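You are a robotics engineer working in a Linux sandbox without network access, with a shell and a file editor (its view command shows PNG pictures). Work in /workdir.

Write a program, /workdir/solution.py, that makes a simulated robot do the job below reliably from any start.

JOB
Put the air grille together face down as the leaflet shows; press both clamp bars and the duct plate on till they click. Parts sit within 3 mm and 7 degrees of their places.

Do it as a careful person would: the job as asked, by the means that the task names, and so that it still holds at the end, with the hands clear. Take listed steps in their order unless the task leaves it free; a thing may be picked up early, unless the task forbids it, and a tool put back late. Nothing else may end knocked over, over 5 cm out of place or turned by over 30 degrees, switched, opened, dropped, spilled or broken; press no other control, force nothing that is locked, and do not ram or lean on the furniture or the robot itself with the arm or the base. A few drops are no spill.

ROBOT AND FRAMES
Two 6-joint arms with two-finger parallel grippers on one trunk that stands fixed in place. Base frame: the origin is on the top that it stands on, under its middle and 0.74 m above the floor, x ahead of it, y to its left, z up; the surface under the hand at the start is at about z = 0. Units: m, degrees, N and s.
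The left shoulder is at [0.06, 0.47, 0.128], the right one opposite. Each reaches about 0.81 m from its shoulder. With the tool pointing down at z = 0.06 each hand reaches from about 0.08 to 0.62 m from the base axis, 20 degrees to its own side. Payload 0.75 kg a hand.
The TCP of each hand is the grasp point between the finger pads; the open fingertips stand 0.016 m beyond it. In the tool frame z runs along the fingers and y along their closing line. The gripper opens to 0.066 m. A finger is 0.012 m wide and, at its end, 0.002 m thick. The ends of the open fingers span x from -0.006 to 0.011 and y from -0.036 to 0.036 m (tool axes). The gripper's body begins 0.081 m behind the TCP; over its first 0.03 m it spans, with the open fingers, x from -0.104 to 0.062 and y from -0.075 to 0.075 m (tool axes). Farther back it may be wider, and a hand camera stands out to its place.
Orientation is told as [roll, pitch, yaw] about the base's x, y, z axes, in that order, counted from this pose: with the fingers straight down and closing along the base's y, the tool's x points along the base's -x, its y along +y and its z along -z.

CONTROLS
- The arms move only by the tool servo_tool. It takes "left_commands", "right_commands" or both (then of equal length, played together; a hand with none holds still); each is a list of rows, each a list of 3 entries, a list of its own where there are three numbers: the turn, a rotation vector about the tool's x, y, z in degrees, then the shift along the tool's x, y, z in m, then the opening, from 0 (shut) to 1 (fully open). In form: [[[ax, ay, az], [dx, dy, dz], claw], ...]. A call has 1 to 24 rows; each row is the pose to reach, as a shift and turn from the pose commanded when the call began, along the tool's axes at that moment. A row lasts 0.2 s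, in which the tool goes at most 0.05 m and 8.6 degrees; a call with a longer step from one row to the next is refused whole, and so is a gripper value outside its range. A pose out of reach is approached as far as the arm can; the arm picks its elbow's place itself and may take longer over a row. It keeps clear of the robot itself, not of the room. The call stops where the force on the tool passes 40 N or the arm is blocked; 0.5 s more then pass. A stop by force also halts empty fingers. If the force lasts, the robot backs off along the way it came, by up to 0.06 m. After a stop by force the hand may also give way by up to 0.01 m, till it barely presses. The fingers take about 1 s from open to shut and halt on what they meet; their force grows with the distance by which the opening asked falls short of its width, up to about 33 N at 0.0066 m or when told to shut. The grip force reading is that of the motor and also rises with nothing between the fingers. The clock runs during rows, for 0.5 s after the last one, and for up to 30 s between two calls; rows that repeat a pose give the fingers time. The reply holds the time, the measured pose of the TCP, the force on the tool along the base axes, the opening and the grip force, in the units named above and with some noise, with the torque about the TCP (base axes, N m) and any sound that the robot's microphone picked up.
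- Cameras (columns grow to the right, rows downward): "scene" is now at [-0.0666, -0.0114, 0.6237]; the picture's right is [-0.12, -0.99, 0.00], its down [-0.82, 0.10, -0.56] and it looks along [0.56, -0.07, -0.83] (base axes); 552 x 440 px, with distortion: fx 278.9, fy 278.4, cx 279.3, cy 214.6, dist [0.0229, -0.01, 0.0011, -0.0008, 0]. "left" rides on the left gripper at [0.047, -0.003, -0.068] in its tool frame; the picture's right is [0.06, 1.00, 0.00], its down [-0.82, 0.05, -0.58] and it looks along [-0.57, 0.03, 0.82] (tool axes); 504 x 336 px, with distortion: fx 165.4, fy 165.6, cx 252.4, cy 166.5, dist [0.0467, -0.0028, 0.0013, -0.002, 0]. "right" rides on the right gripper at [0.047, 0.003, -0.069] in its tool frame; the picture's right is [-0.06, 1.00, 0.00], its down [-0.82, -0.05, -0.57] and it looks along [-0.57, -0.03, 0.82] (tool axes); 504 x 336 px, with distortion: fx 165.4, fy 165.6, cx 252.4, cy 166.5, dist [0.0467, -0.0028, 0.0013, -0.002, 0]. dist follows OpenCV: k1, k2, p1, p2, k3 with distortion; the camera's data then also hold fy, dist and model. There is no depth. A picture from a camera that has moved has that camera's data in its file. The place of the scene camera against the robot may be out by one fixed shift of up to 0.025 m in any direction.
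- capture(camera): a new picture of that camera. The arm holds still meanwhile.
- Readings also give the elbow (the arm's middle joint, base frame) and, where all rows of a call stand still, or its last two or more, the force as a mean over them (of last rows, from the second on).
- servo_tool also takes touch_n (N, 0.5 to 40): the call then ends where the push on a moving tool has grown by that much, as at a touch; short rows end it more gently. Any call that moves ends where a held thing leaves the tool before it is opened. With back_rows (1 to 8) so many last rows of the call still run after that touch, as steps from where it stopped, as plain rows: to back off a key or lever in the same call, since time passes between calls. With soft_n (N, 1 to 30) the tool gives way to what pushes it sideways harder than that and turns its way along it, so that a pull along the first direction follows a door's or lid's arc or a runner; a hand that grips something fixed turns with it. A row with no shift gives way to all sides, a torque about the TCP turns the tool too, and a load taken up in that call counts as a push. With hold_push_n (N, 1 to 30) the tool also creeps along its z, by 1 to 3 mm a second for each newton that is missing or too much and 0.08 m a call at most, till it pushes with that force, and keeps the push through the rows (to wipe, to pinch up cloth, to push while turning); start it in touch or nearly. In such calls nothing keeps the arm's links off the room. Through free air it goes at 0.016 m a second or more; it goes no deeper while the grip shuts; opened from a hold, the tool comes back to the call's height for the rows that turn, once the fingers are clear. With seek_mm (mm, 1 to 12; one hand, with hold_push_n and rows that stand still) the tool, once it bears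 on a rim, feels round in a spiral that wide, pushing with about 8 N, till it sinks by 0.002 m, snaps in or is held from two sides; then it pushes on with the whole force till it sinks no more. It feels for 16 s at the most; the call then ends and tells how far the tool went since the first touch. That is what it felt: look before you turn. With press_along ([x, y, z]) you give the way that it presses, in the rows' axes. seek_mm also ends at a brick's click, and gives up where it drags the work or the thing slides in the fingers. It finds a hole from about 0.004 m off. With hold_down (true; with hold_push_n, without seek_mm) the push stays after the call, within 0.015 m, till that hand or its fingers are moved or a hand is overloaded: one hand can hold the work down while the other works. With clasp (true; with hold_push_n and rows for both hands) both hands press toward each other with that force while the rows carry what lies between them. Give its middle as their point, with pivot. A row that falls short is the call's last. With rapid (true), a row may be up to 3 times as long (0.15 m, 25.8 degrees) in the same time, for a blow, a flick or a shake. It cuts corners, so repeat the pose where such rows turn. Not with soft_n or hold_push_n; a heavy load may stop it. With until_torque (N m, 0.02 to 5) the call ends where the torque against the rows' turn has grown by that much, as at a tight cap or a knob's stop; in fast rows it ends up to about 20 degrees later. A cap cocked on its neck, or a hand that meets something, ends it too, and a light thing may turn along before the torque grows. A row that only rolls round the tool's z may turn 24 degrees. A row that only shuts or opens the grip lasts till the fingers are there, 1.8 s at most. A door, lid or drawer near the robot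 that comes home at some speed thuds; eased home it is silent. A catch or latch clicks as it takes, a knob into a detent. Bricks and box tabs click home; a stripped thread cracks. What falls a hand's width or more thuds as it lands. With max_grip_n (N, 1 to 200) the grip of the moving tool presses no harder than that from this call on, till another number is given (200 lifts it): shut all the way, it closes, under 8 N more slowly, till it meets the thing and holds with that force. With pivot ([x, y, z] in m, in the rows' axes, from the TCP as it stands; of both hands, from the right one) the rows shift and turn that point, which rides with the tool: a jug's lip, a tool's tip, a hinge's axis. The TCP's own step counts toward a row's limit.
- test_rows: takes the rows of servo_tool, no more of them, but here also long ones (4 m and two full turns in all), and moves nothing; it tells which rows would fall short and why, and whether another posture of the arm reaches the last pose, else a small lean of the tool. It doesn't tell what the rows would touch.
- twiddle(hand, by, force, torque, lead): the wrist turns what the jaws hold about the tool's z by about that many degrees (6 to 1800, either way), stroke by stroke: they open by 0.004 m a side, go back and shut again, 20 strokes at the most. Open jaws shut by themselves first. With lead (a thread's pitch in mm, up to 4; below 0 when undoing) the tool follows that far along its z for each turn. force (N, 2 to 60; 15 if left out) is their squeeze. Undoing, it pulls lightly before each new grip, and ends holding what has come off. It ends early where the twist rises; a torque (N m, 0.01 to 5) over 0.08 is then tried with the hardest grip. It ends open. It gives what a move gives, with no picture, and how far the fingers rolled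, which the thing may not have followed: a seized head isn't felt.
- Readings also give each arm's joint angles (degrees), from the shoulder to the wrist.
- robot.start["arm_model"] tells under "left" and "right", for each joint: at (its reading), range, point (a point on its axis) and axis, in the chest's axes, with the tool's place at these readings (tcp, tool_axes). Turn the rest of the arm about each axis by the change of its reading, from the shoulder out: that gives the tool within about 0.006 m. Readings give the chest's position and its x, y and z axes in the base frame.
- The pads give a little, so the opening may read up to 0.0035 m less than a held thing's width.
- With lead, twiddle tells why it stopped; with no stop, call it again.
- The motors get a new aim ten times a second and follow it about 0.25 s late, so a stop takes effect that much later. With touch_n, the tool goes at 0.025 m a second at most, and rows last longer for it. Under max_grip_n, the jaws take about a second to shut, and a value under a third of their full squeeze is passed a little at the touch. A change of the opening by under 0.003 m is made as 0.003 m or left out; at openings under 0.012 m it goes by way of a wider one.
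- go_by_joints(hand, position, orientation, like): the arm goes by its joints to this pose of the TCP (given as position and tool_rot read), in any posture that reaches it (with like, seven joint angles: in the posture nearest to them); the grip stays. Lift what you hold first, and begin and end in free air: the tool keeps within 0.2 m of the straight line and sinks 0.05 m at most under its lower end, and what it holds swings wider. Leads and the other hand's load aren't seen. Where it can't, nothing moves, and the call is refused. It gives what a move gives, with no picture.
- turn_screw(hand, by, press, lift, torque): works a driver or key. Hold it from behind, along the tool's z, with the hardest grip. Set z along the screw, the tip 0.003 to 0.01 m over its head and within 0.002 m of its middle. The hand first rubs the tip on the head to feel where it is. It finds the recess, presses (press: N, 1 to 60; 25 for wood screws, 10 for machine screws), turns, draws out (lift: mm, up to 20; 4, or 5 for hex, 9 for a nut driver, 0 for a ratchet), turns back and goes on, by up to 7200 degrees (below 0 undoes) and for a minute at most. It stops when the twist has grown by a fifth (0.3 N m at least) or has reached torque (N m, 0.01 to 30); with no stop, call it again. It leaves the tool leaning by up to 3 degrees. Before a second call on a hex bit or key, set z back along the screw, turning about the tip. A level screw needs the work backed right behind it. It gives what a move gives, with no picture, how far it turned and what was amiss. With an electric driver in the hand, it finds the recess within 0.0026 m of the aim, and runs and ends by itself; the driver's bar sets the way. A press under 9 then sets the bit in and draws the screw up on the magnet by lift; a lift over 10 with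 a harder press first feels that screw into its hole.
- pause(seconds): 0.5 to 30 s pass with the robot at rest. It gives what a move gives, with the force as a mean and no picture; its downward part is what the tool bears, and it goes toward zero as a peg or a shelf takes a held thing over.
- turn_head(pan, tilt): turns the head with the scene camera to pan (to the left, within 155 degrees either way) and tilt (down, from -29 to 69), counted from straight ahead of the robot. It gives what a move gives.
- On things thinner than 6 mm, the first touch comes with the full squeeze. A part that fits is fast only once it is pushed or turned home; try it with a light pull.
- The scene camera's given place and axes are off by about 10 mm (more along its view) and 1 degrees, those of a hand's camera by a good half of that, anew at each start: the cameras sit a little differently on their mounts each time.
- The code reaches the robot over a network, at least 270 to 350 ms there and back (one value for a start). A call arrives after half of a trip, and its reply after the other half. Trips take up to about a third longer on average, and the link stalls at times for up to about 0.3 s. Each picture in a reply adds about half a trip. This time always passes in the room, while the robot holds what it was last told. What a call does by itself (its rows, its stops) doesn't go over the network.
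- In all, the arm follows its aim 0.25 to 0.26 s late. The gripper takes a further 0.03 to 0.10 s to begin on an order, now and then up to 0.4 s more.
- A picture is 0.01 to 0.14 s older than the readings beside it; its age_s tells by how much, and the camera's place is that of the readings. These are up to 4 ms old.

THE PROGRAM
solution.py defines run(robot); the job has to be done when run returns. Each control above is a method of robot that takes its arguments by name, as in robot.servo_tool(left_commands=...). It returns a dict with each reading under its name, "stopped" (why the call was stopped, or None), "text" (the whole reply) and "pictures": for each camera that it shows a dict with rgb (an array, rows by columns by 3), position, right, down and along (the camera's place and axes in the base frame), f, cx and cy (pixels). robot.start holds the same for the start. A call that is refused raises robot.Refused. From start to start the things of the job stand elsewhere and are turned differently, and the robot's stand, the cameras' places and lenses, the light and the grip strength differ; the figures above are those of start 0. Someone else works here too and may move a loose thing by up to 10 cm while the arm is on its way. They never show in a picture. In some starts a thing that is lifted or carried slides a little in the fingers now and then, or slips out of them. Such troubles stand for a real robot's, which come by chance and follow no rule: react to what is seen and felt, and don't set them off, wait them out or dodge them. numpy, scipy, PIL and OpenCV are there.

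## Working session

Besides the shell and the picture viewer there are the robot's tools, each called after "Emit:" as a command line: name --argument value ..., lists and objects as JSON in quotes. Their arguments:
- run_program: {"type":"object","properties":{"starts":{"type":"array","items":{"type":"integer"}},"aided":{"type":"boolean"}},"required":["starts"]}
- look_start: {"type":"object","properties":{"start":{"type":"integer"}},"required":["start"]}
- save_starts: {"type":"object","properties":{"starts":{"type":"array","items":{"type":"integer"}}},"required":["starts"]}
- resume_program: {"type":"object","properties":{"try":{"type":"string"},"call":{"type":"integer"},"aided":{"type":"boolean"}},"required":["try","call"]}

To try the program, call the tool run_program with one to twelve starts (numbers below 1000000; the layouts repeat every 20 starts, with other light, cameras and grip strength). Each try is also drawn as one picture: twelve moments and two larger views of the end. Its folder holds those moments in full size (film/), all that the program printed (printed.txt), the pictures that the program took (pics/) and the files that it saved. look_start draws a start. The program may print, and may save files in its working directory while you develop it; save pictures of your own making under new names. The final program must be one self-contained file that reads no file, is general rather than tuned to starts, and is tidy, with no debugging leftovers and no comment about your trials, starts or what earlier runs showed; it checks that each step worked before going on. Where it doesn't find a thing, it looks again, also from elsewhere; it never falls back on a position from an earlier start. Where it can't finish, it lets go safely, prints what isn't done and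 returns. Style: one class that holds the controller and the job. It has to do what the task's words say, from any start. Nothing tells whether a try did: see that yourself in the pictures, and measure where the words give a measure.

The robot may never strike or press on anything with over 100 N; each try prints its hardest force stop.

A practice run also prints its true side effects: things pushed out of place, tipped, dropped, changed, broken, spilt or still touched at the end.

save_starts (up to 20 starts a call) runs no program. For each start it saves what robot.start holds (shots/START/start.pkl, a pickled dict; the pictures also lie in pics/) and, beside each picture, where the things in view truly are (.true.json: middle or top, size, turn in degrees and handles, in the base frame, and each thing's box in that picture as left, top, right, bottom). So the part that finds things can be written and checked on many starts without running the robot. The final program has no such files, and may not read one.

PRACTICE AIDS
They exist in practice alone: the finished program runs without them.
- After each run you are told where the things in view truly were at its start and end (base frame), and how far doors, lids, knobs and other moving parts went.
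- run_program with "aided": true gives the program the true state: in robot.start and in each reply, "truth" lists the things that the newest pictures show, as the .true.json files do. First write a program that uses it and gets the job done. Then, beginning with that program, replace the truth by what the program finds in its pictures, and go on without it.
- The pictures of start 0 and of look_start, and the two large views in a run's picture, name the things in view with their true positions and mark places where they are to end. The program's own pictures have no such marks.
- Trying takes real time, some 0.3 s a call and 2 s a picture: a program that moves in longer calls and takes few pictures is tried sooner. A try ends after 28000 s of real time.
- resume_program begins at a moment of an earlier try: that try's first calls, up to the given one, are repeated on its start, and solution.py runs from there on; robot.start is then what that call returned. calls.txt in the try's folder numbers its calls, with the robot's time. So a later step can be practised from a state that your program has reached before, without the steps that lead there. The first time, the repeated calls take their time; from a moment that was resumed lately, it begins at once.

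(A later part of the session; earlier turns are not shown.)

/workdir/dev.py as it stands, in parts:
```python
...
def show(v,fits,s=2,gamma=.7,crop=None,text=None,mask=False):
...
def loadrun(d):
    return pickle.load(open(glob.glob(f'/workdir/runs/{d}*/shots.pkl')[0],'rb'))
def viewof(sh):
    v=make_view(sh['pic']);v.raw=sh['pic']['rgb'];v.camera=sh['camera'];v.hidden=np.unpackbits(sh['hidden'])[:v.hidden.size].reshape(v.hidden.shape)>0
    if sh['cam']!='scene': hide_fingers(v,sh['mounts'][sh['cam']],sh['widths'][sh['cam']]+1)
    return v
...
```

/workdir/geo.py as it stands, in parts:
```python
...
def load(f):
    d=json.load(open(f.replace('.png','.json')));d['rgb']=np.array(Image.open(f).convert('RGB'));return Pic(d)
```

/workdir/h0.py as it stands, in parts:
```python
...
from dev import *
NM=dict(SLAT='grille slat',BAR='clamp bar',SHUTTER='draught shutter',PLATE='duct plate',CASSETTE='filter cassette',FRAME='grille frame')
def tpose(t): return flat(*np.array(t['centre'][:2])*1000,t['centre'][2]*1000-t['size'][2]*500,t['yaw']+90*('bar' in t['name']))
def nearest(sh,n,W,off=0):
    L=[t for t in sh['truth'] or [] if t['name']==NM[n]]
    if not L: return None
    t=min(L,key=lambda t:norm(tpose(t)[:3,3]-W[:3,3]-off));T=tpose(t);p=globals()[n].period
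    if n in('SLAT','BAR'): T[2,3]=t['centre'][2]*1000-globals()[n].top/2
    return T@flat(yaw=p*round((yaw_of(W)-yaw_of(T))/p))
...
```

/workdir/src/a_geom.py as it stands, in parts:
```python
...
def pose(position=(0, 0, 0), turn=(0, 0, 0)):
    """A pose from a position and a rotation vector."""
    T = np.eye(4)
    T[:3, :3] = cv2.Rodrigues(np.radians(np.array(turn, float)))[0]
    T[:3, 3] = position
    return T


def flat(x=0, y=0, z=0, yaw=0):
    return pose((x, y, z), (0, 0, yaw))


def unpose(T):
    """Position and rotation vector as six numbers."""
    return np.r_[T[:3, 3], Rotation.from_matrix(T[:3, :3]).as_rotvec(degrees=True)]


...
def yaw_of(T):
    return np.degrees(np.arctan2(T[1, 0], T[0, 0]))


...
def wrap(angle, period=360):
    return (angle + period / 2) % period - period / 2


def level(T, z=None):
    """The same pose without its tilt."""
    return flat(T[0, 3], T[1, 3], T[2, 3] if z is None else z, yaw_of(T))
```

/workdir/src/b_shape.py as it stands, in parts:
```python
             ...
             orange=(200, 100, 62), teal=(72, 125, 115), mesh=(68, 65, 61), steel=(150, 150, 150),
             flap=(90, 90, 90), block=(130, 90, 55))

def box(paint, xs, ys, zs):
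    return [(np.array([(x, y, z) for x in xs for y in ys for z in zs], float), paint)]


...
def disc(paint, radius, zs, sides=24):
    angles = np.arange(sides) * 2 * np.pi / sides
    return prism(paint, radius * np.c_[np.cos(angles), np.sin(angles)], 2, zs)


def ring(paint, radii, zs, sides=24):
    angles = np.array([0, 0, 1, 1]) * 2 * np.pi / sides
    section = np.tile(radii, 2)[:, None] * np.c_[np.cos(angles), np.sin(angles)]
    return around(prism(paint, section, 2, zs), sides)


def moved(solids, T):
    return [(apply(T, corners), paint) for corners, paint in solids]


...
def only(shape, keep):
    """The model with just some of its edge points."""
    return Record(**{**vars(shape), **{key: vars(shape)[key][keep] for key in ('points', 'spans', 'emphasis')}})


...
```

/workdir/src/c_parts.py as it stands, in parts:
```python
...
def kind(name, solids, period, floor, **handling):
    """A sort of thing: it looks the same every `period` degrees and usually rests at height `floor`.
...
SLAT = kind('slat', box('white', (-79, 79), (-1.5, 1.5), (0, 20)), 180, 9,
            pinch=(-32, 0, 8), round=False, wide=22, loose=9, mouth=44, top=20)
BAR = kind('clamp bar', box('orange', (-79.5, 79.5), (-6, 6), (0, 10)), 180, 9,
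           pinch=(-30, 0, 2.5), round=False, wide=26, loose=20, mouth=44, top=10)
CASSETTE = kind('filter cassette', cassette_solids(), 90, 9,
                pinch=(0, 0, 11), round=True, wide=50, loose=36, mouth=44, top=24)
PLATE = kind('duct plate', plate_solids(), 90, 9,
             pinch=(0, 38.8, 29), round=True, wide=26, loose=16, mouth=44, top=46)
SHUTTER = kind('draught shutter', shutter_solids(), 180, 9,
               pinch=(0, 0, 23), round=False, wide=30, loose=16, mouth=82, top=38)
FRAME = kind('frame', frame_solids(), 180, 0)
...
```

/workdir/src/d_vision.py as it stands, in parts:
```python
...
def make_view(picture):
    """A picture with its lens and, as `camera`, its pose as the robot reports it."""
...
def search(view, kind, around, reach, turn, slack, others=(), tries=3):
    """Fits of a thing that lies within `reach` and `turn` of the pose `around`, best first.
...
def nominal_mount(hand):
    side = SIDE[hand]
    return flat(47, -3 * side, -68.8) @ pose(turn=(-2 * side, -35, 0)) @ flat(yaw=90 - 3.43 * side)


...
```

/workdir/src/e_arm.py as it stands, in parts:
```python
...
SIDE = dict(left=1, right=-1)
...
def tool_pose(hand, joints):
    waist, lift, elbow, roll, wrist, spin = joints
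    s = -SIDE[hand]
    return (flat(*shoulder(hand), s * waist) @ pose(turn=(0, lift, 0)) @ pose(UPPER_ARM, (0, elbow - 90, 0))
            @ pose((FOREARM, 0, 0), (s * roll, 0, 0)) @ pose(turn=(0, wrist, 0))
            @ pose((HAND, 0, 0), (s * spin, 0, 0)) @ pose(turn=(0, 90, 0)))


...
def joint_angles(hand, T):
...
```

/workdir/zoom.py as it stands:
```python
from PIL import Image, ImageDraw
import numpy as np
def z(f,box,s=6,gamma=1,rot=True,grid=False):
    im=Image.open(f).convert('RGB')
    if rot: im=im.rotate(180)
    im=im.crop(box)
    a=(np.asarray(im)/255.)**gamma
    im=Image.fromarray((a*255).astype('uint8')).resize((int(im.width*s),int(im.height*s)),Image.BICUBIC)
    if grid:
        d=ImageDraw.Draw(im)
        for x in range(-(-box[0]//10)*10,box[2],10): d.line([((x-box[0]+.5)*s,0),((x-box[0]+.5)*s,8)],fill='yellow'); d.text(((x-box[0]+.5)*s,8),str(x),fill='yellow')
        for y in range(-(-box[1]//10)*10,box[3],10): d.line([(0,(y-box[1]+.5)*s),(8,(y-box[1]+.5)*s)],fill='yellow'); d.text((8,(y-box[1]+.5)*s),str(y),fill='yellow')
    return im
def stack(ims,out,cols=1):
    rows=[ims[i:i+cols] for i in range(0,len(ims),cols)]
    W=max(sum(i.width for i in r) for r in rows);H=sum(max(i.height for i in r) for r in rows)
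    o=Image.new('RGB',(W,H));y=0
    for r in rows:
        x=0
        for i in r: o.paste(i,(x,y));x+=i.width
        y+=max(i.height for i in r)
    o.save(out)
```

View /workdir/v/a.png

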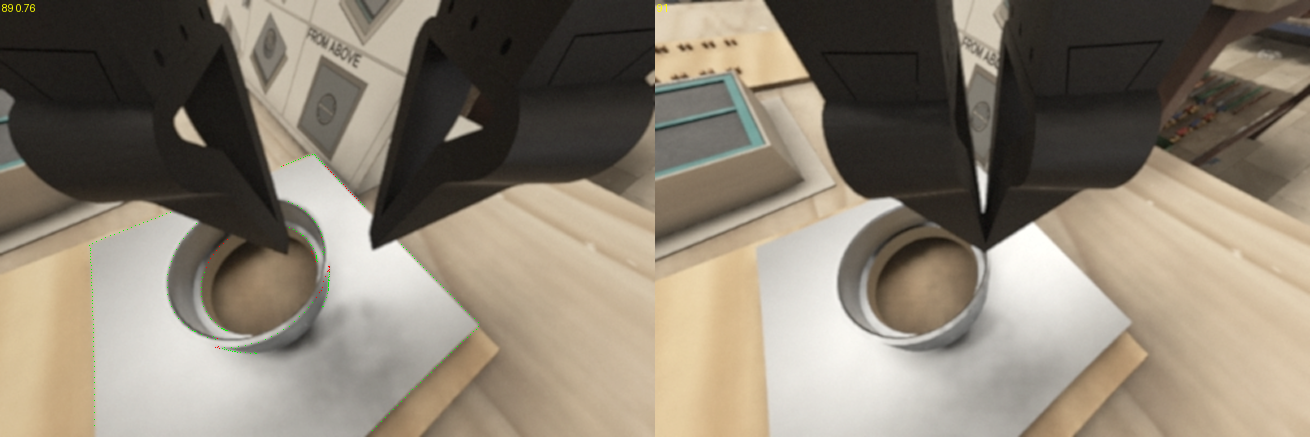

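```bash
cd /workdir && cat > t10.py <<'E'
from dev import *
from h0 import nearest
for d in sorted(glob.glob('runs/015_*')):
  S=pickle.load(open(d+'/shots.pkl','rb'))
  for h in SIDE:
    X=[]
    for i,sh in enumerate(S):
        if sh['cam']!=h or not sh['truth']: continue
        for n,f,a,o in sh['fits']:
            if n not in('FRAME','CASSETTE','PLATE','RACK') or f['score']<.6 or (n=='FRAME' and o and 14<i<80): continue
            if n=='RACK':
                L=[t for t in sh['truth'] if t['name']=='grille slat']
                if len(L)<7: continue
                W=flat(*np.mean([t['centre'][:2] for t in L],0)*1000,9,L[0]['yaw']);W=W@flat(yaw=180*round((yaw_of(f['world'])-yaw_of(W))/180))
            else: W=nearest(sh,n,f['world'])
            if W is None or (n!='FRAME' and W[2,3]>12): continue
            true=W@inv(f['pose'])@inv(sh['mounts'][h]);read=make_view(sh['pic']).camera@inv(nominal_mount(h))
            X.append((joint_angles(h,read),true,W))
    def res(x,m):
        out=[]
        for q,T,W in X:
            P=flat(*x[6:9]*m[0])@tool_pose(h,q+x[:6])@pose(x[9:12]*m[1],x[12:15]*m[2])
            e=P@inv(T)@W;out+=[*(e[:3,3]-W[:3,3]),*(unpose(e@inv(W))[3:]/.4)]
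        return np.r_[out,x*.02]
    for m in((0,0,0),(0,0,1)):
        r=least_squares(res,np.zeros(15),args=(m,),loss='soft_l1');e=r.fun[:-15].reshape(-1,6)*[1,1,1,.4,.4,.4]
        print(d[9:],h,len(X),r.x[:6].round(1),r.x[12:].round(1) if m[2] else '','rms',np.sqrt((e**2).mean(0)).round(1))
E
python t10.py
```

```text
start0 left 11 [-1.3 -1.1  0.7  4.2 -0.2 -1. ]  rms [0.5 1.  1.1 0.5 0.6 0.1]
start0 left 11 [-1.3 -1.1  0.6  4.2 -0.1 -0.5] [0.3 0.  0.5] rms [0.8 0.9 1.  0.6 0.4 0.1]
start0 right 9 [ 0.6 -0.8  1.1  0.3 -2.7 -0.1]  rms [1.5 2.2 2.9 0.7 0.5 0.3]
start0 right 9 [ 0.9 -0.6  0.8 -0.2 -2.1  0.2] [-0.4 -1.1  0.2] rms [1.8 2.6 2.3 0.5 0.3 0.2]
start1 left 6 [ 0.6  0.1 -0.3 -2.7  1.4 -3.5]  rms [0.6 0.8 1.2 0.3 0.5 0.1]
start1 left 6 [ 0.6  0.1 -0.3 -2.7  1.4 -1.7] [-0.1  0.   1.7] rms [0.6 0.8 1.1 0.3 0.5 0.1]
start1 right 4 [ 0.8  0.6 -0.3 -3.4  0.3  2. ]  rms [0.6 0.9 0.2 0.4 0.4 0.3]
start1 right 4 [ 0.8  0.6 -0.3 -3.3  0.5  1. ] [ 0.1 -0.4  1. ] rms [0.4 0.5 0.3 0.5 0.4 0.3]
start10 left 7 [ 0.1  0.   0.2 -0.1 -0.1  2.5]  rms [0.3 0.3 0.3 0.3 0.2 0.1]
start10 left 7 [ 0.   0.1  0.1  0.1 -0.1  1.2] [-0.2  0.1 -1.2] rms [0.2 0.4 0.3 0.2 0.1 0.2]
start10 right 4 [ 1.2  0.5  0.1 -4.2 -0.4 -1.3]  rms [0.4 0.7 0.8 0.4 0.4 0.1]
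start10 right 4 [ 1.2  0.5  0.1 -4.1 -0.4 -0.7] [ 0.1 -0.2 -0.7] rms [0.3 0.4 0.9 0.4 0.4 0.1]
start17 left 8 [ 0.2 -0.4  0.4  0.6 -0.8  1.1]  rms [0.6 1.1 0.7 0.5 0.2 0.2]
start17 left 8 [ 0.1 -0.3  0.2  0.7 -0.4  0.5] [-0.1 -0.5 -0.5] rms [0.7 1.6 0.5 0.3 0.2 0.2]
start17 right 4 [ 1.  -0.1  0.2 -1.7 -1.5 -0.9]  rms [1.5 1.2 1.  0.3 0.4 0.2]
start17 right 4 [ 1.1 -0.1  0.1 -2.  -1.3 -0.3] [-0.4 -0.2 -0.3] rms [1.9 0.8 0.7 0.2 0.5 0.2]
start18 left 7 [-0.1 -0.4  0.4  0.7 -0.5 -0.9]  rms [0.3 0.6 0.4 0.3 0.1 0.1]
start18 left 7 [-0.1 -0.4  0.4  0.7 -0.4 -0.5] [-0.  -0.1  0.5] rms [0.3 0.7 0.4 0.2 0.1 0.1]
start18 right 3 [-1.  -0.2 -0.   2.1  0.7 -0.4]  rms [0.2 0.4 0.5 0.5 0.1 0.1]
start18 right 3 [-1.1 -0.1 -0.1  2.2  0.9 -0.3] [ 0.2 -0.3 -0.3] rms [0.2 0.3 0.6 0.2 0.2 0.1]
start3 left 21 [ 1.3 -0.3  0.8 -2.2 -2.1 -1.5]  rms [1.3 0.4 0.8 0.4 0.5 0.2]
start3 left 21 [ 1.3 -0.3  0.8 -2.2 -2.1 -0.7] [0.1 0.  0.7] rms [1.3 0.4 0.8 0.4 0.5 0.2]
start3 right 9 [ 1.4 -0.2  0.7 -2.7 -2.   0. ]  rms [1.1 1.4 1.7 0.3 0.5 0.2]
start3 right 9 [ 1.5  0.   0.3 -2.9 -1.4  0.1] [-0.1 -0.7  0.1] rms [1.5 1.5 1.1 0.3 0.3 0.2]
start7 left 18 [-1.4  0.4 -0.5  1.3  3.1 -4.2]  rms [2.2 1.4 1.1 0.5 0.4 0.4]
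start7 left 18 [-1.5  0.3 -0.4  1.3  2.8 -2.1] [0.1 0.5 2.1] rms [2.1 1.6 1.1 0.5 0.3 0.4]
start7 right 8 [ 0.5 -0.5  0.6  0.5 -1.1 -2.3]  rms [0.9 1.2 2.1 0.3 0.5 0.2]
start7 right 8 [ 0.5 -0.1 -0.   0.5 -0.2 -1.1] [ 0.3 -0.9 -1.1] rms [1.5 1.4 1.5 0.3 0.3 0.2]
start9 left 15 [ 3.1 -0.8  0.8 -1.3 -5.8  0.7]  rms [4.8 2.4 0.9 1.1 0.5 0.5]
start9 left 15 [ 3.2 -0.6  0.5 -1.1 -5.7  0.3] [-0.5  0.4 -0.3] rms [4.7 3.1 1.  1.  0.6 0.4]
start9 right 9 [-1.8 -0.3  0.5  2.7  1.3  3.5]  rms [2.5 1.8 1.1 0.3 0.5 0.3]
start9 right 9 [-1.8 -0.2  0.3  2.7  1.7  1.7] [-0.  -0.4  1.7] rms [2.5 1.7 1.2 0.3 0.4 0.3]
```

```bash
cd /workdir && cat > t11.py <<'E'
from dev import *
from h0 import nearest
def offs(sightings,tcp,cx,cy,sig):
    def misfit(offsets):
        terms, earlier = [offsets / np.tile(sig, 2)], {}
        offsets = dict(zip(SIDE, offsets.reshape(2, 6)))
        for hand, thing, joints, in_tool in sightings:
            H=tool_pose(hand, joints + offsets[hand]);T = H @ in_tool
            terms.append([(T[2, 3] - thing.floor) / 1.5, *np.degrees(T[:2, 2]) / 0.35])
            terms.append((H-tool_pose(hand,joints))[:3,3]/tcp)
            before, seen_by = earlier.get(id(thing), (T, hand))
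            step = unpose(inv(before) @ T)
            terms.append(np.array([*step[:2], wrap(step[5], thing.period)]) / ((1,1,.4) if hand == seen_by else (cx,cx,cy)))
            earlier[id(thing)] = T, hand
        return np.concatenate(terms)
    rough = least_squares(misfit, np.zeros(12), loss='soft_l1').x
    return dict(zip(SIDE, least_squares(misfit, rough, loss='cauchy', f_scale=2).x.reshape(2, 6)))
data=[]
for d in sorted(glob.glob('runs/015_*')):
    S=pickle.load(open(d+'/shots.pkl','rb'));sg=[];X=[]
    for i,sh in enumerate(S):
        h=sh['cam']
        if h=='scene': continue
        q=joint_angles(h,make_view(sh['pic']).camera@inv(nominal_mount(h)))
        for n,f,a,o in sh['fits']:
            if i<=8: sg.append((h,globals()[n],q,sh['mounts'][h]@f['pose']))
            elif n=='FRAME' and f['score']>.55 and sh['truth']:
                W=nearest(sh,n,f['world'])
                if W is not None: X.append((h,q,sh['mounts'][h]@f['pose'],W))
    data.append((d,sg,X))
for par in((1e4,2,.8,(1.3,1,1,4,4,4)),(15,2,.8,(2,1,1,4,4,4)),(15,3,3,(2,1,1,4,4,4)),(15,8,3,(2,.7,.7,4,4,4)),(30,3,3,(2,.7,.7,4,4,4))):
    print(par);A=[]
    for d,sg,X in data:
        o=offs(sg,*par);row=[]
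        for h in SIDE:
            E=[np.r_[(T:=tool_pose(h,q+o[h])@I)[:3,3]-W[:3,3],unpose(T@inv(W))[3:]] for g,q,I,W in X if g==h]
            row+=list(np.median(E,0)) if E else [np.nan]*6
        A.append(row)
    A=np.array(A);print(' rms',np.sqrt(np.nanmean(A**2,0)).round(1),'max',np.nanmax(abs(A),0).round(1),'diff',np.nanmax(abs(A[:,:2]-A[:,6:8])).round(1))
E
python t11.py
```

```text
(10000.0, 2, 0.8, (1.3, 1, 1, 4, 4, 4))
 rms [6.4 2.3 0.5 0.3 0.4 0.9 6.5 3.1 1.6 0.2 0.2 1.2] max [10.6  4.9  1.3  0.5  1.1  2.3  8.6  5.   1.9  0.2  0.3  2.2] diff 2.2
(15, 2, 0.8, (2, 1, 1, 4, 4, 4))
 rms [6.2 2.1 0.5 0.3 0.4 0.9 6.1 2.8 1.6 0.1 0.2 1.1] max [10.3  4.6  1.4  0.5  1.1  2.3  8.5  4.6  2.   0.2  0.3  2.1] diff 2.5
(15, 3, 3, (2, 1, 1, 4, 4, 4))
 rms [5.8 2.1 0.6 0.3 0.5 1.  5.4 2.8 1.6 0.2 0.2 1.1] max [9.5 4.6 1.4 0.5 1.1 2.5 8.1 4.6 2.  0.2 0.3 1.8] diff 3.1
(15, 8, 3, (2, 0.7, 0.7, 4, 4, 4))
 rms [6.  1.3 0.6 0.3 0.5 0.8 5.1 2.2 1.5 0.2 0.2 0.9] max [12.   2.3  1.4  0.5  1.1  2.2  8.5  4.   1.9  0.2  0.3  1.4] diff 9.2
(30, 3, 3, (2, 0.7, 0.7, 4, 4, 4))
 rms [6.1 2.3 0.5 0.3 0.5 0.9 5.9 2.9 1.5 0.2 0.2 1.1] max [10.   5.2  1.4  0.5  1.1  2.5  8.3  4.9  1.9  0.2  0.3  1.9] diff 2.5
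```

```bash
cd /workdir && cat >> src/c_parts.py <<'E'


def assembled(parts):
    """The frame with parts in it as one thing, without the edges that are lost in its shadows."""
    solids = list(FRAME.shape.solids)
    for part in parts:
        solids += moved(part.kind.shape.solids, part.seat)
        if part.kind is SLAT:
            solids += moved(box('shadow', (-81, 81), (-20, 20), (-4, -3.5)), part.seat)
        if part.kind is PLATE:
            solids += moved(ring('shadow', (37.4, 37.6), (11, 45.8)) + disc('shadow', 37.5, (11, 23.6)), part.seat)
    work = kind('frame', solids, 180, 0)
    x, y, z = work.shape.points.T
    inside, radius = np.maximum(abs(x), abs(y)) < 82, np.hypot(x, y)
    shaded = inside & (z < 20) & (y < max([part.seat[1, 3] + 8 for part in parts if part.kind is SLAT], default=-99))
    shiny = (radius < 41) & (z > 46) & ((z < 81.9) | (radius > 37.7))
    work.shape = only(work.shape, ~shaded & ~shiny & ((z > 0.6) | ~inside))
    work.shape.emphasis[:] = 1
    return work
E
sed -i "s/flap=(90, 90, 90), block=(130, 90, 55))/flap=(90, 90, 90), shadow=(60, 58, 55))/" src/b_shape.py
cat > t8.py <<'E'
from dev import *
from h0 import nearest
ST=([(SLAT, flat(0, y, 4)) for y in range(-60, 61, 20)] + [(BAR, flat(x, 0, 24, 90)) for x in (-50, 50)]+ [(CASSETTE, flat(z=34)), (PLATE, flat(z=36))])
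K=assembled([Record(kind=k,seat=s) for k,s in ST]);ims=[];E=[]
for run,ids in (('015_start7',range(106,111)),('015_start3',range(115,119)),('015_start9',range(102,105))):
    S=loadrun(run)
    for i in ids:
        sh=S[i];v=viewof(sh);held=sh['fits'][0][1]['pose'];W=v.camera@held
        Q=nearest(sh,'SHUTTER',W);P=nearest(sh,'FRAME',W);rel=inv(P)@Q
        t=time.time();f=search(v,K,flat(3,-4)@level(W)@inv(rel),10,2,(10,10,3,.3,.3,5),[(SHUTTER.shape,W)],2)[0]
        e=unpose(inv(rel)@inv(f.world)@W);e[0]*=np.sign(W[:3,0]@v.camera[:3,2]);E.append(e)
        print(run,i,round(f.score,2),e,f.spread[:3],round(time.time()-t,1));ims.append(show(v,[f],s=1.3,gamma=.8,crop=(102,10,402,200)))
print(np.mean(E,0),np.std(E,0))
stack(ims,'v/a.png',4)
E
python t8.py
```

```text
015_start7 106 0.83 [-0.85 -0.34  1.25 -1.04  0.05 -0.68] [0.33 0.1  0.18] 1.2
015_start7 107 0.8 [-1.21  0.1   0.74  0.63  0.85 -0.25] [0.31 0.09 0.15] 1.0
015_start7 108 0.8 [-0.83 -0.01  1.07  0.58  0.82 -0.68] [0.29 0.09 0.15] 1.0
015_start7 109 0.73 [-0.94  0.48  1.16  0.55  0.67  0.08] [0.28 0.09 0.15] 1.0
015_start7 110 0.71 [-0.85  0.51  0.61  0.53  0.05  0.11] [0.25 0.1  0.16] 1.0
015_start3 115 0.85 [-13.5   -0.36   1.27   0.89   0.74   1.07] [10.    0.13  0.21] 1.0
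015_start3 116 0.86 [ 0.24 -0.15  0.77  0.4  -0.37  0.86] [0.3  0.09 0.16] 1.0
015_start3 117 0.86 [-0.35  0.35  0.5   0.1   0.47  1.23] [0.26 0.09 0.15] 1.0
015_start3 118 0.86 [-0.07  0.22  0.89 -0.15 -0.31  1.28] [0.26 0.09 0.15] 1.1
015_start9 102 0.86 [-0.23  0.31  0.44 -0.49  0.28 -0.99] [0.3  0.11 0.19] 1.0
015_start9 103 0.86 [-0.28  0.02  0.88 -0.2  -0.   -0.16] [0.28 0.09 0.16] 1.0
015_start9 104 0.84 [-0.42 -0.54  1.45 -0.61 -0.2  -0.05] [0.28 0.09 0.16] 1.0
[-1.61  0.05  0.92  0.1   0.25  0.15] [3.61 0.33 0.31 0.57 0.43 0.75]
```

```bash
cd /workdir && cat > lg.py <<'E'
import sys,re,glob,numpy as np
np.set_printoptions(precision=1,suppress=True,linewidth=200)
G={}
for f in sorted(glob.glob(f'runs/{sys.argv[1]}_*/dev.txt')):
    L=open(f).read().split('\n')
    for i,l in enumerate(L):
        if l.startswith('   CHECK'):
            k=l.split()[1];m=np.array(re.search(r'\[(.*?)\]',l).group(1).split(),float);sc=float(re.search(r'sc ([\d.]+)',L[i-1]+' sc 0').group(1))
            G.setdefault(k,[]).append(np.r_[m,100*sc])
for k,v in G.items():
    v=np.array(v);print(k,len(v),'mean',v.mean(0),'maxabs',abs(v).max(0)[:6],'scores',np.sort(v[:,6])[:6])
E
python lg.py 015; grep -h "grip 0" runs/015_*/dev.txt | awk '{print $4}' | sort -n | uniq -c | tr '\n' ' '; grep -h "pressed" runs/015_*/dev.txt; grep -h "search \(slat\|clamp bar\) \(6\|12\|20\) " runs/015_*/dev.txt | sed 's/clamp bar/bar/' | awk '{k=$2" "$3; if(!(k in m)||$5<m[k])m[k]=$5; n[k]++} END{for(k in m)print k,n[k],m[k]}'
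```

```text
slat 55 mean [-0.9 -0.2 -1.  -0.1  0.3 -0.1 90.4] maxabs [3.  1.1 8.4 2.2 6.2 0.5] scores [83. 83. 83. 84. 85. 85.]
clamp 10 mean [ 0.  -0.1  2.5 -0.1  0.1 -0.  86. ] maxabs [3.2 0.7 3.8 0.4 0.9 0.3] scores [83. 85. 85. 85. 86. 86.]
filter 4 mean [ 0.7 -0.8 -0.1 -0.1  0.4  0.1 72. ] maxabs [1.  1.  0.3 0.1 0.7 0.2] scores [70. 72. 73. 73.]
duct 3 mean [ 0.   0.  -0.   0.  -0.   0.  69.3] maxabs [0.1 0.  0.1 0.  0.1 0.1] scores [68. 70. 70.]
draught 3 mean [-1.7  0.6  1.4  2.1  1.8  0.1 37.7] maxabs [4.5 1.4 4.8 3.7 4.2 1.6] scores [17. 34. 62.]
     15 1.7      21 1.8      21 1.9       1 2.1       2 2.3       2 3.8       1 3.9       4 10.6      10 10.7       9 10.8       1 11.0       1 20.5       3 20.6   pressed [ 1.9 -2.  -1.2] [-2.0, 3.1, 3.1]
  pressed [ 2.6 -3.2 -1.2] [-2.6, 5.0, 4.5]
  pressed [ 1.6 -4.1 -1.8] [0.3, 0.7, 4.4]
  pressed [ 1.3 -1.7 -1.4] [-1.4, 2.7, 1.9]
  pressed [ 2.7 -2.9 -0.1] [-0.8, 2.8, 3.8]
  pressed [ 1.1 -4.4 -1.8] [0.2, 1.8, 3.5]
  pressed [ 2.  -4.  -2.3] [-0.5, 0.9, 3.6]
  pressed [ 0.1  0.6 -1.6] [-3.6, -7.2, 1.5]
  pressed [ 2.5 -4.1 -1.7] [-1.5, 1.6, 5.4]
  pressed [ 1.9 -2.4 -1.5] [-2.0, 2.3, 4.8]
  pressed [-0.3  0.5 -1.4] [-3.7, -7.2, 2.9]
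  pressed [ 0.4 -1.6 -1.1] [-0.4, 3.6, 2.5]
  pressed [ 0.2  0.3 -1.2] [-0.8, 4.5, 2.4]
  pressed [ 1.9  1.9 -6.8] [-2.8, -5.7, 2.9]
bar 20 13 0.84
slat 12 56 0.79
slat 6 56 0.72
bar 6 13 0.73
```

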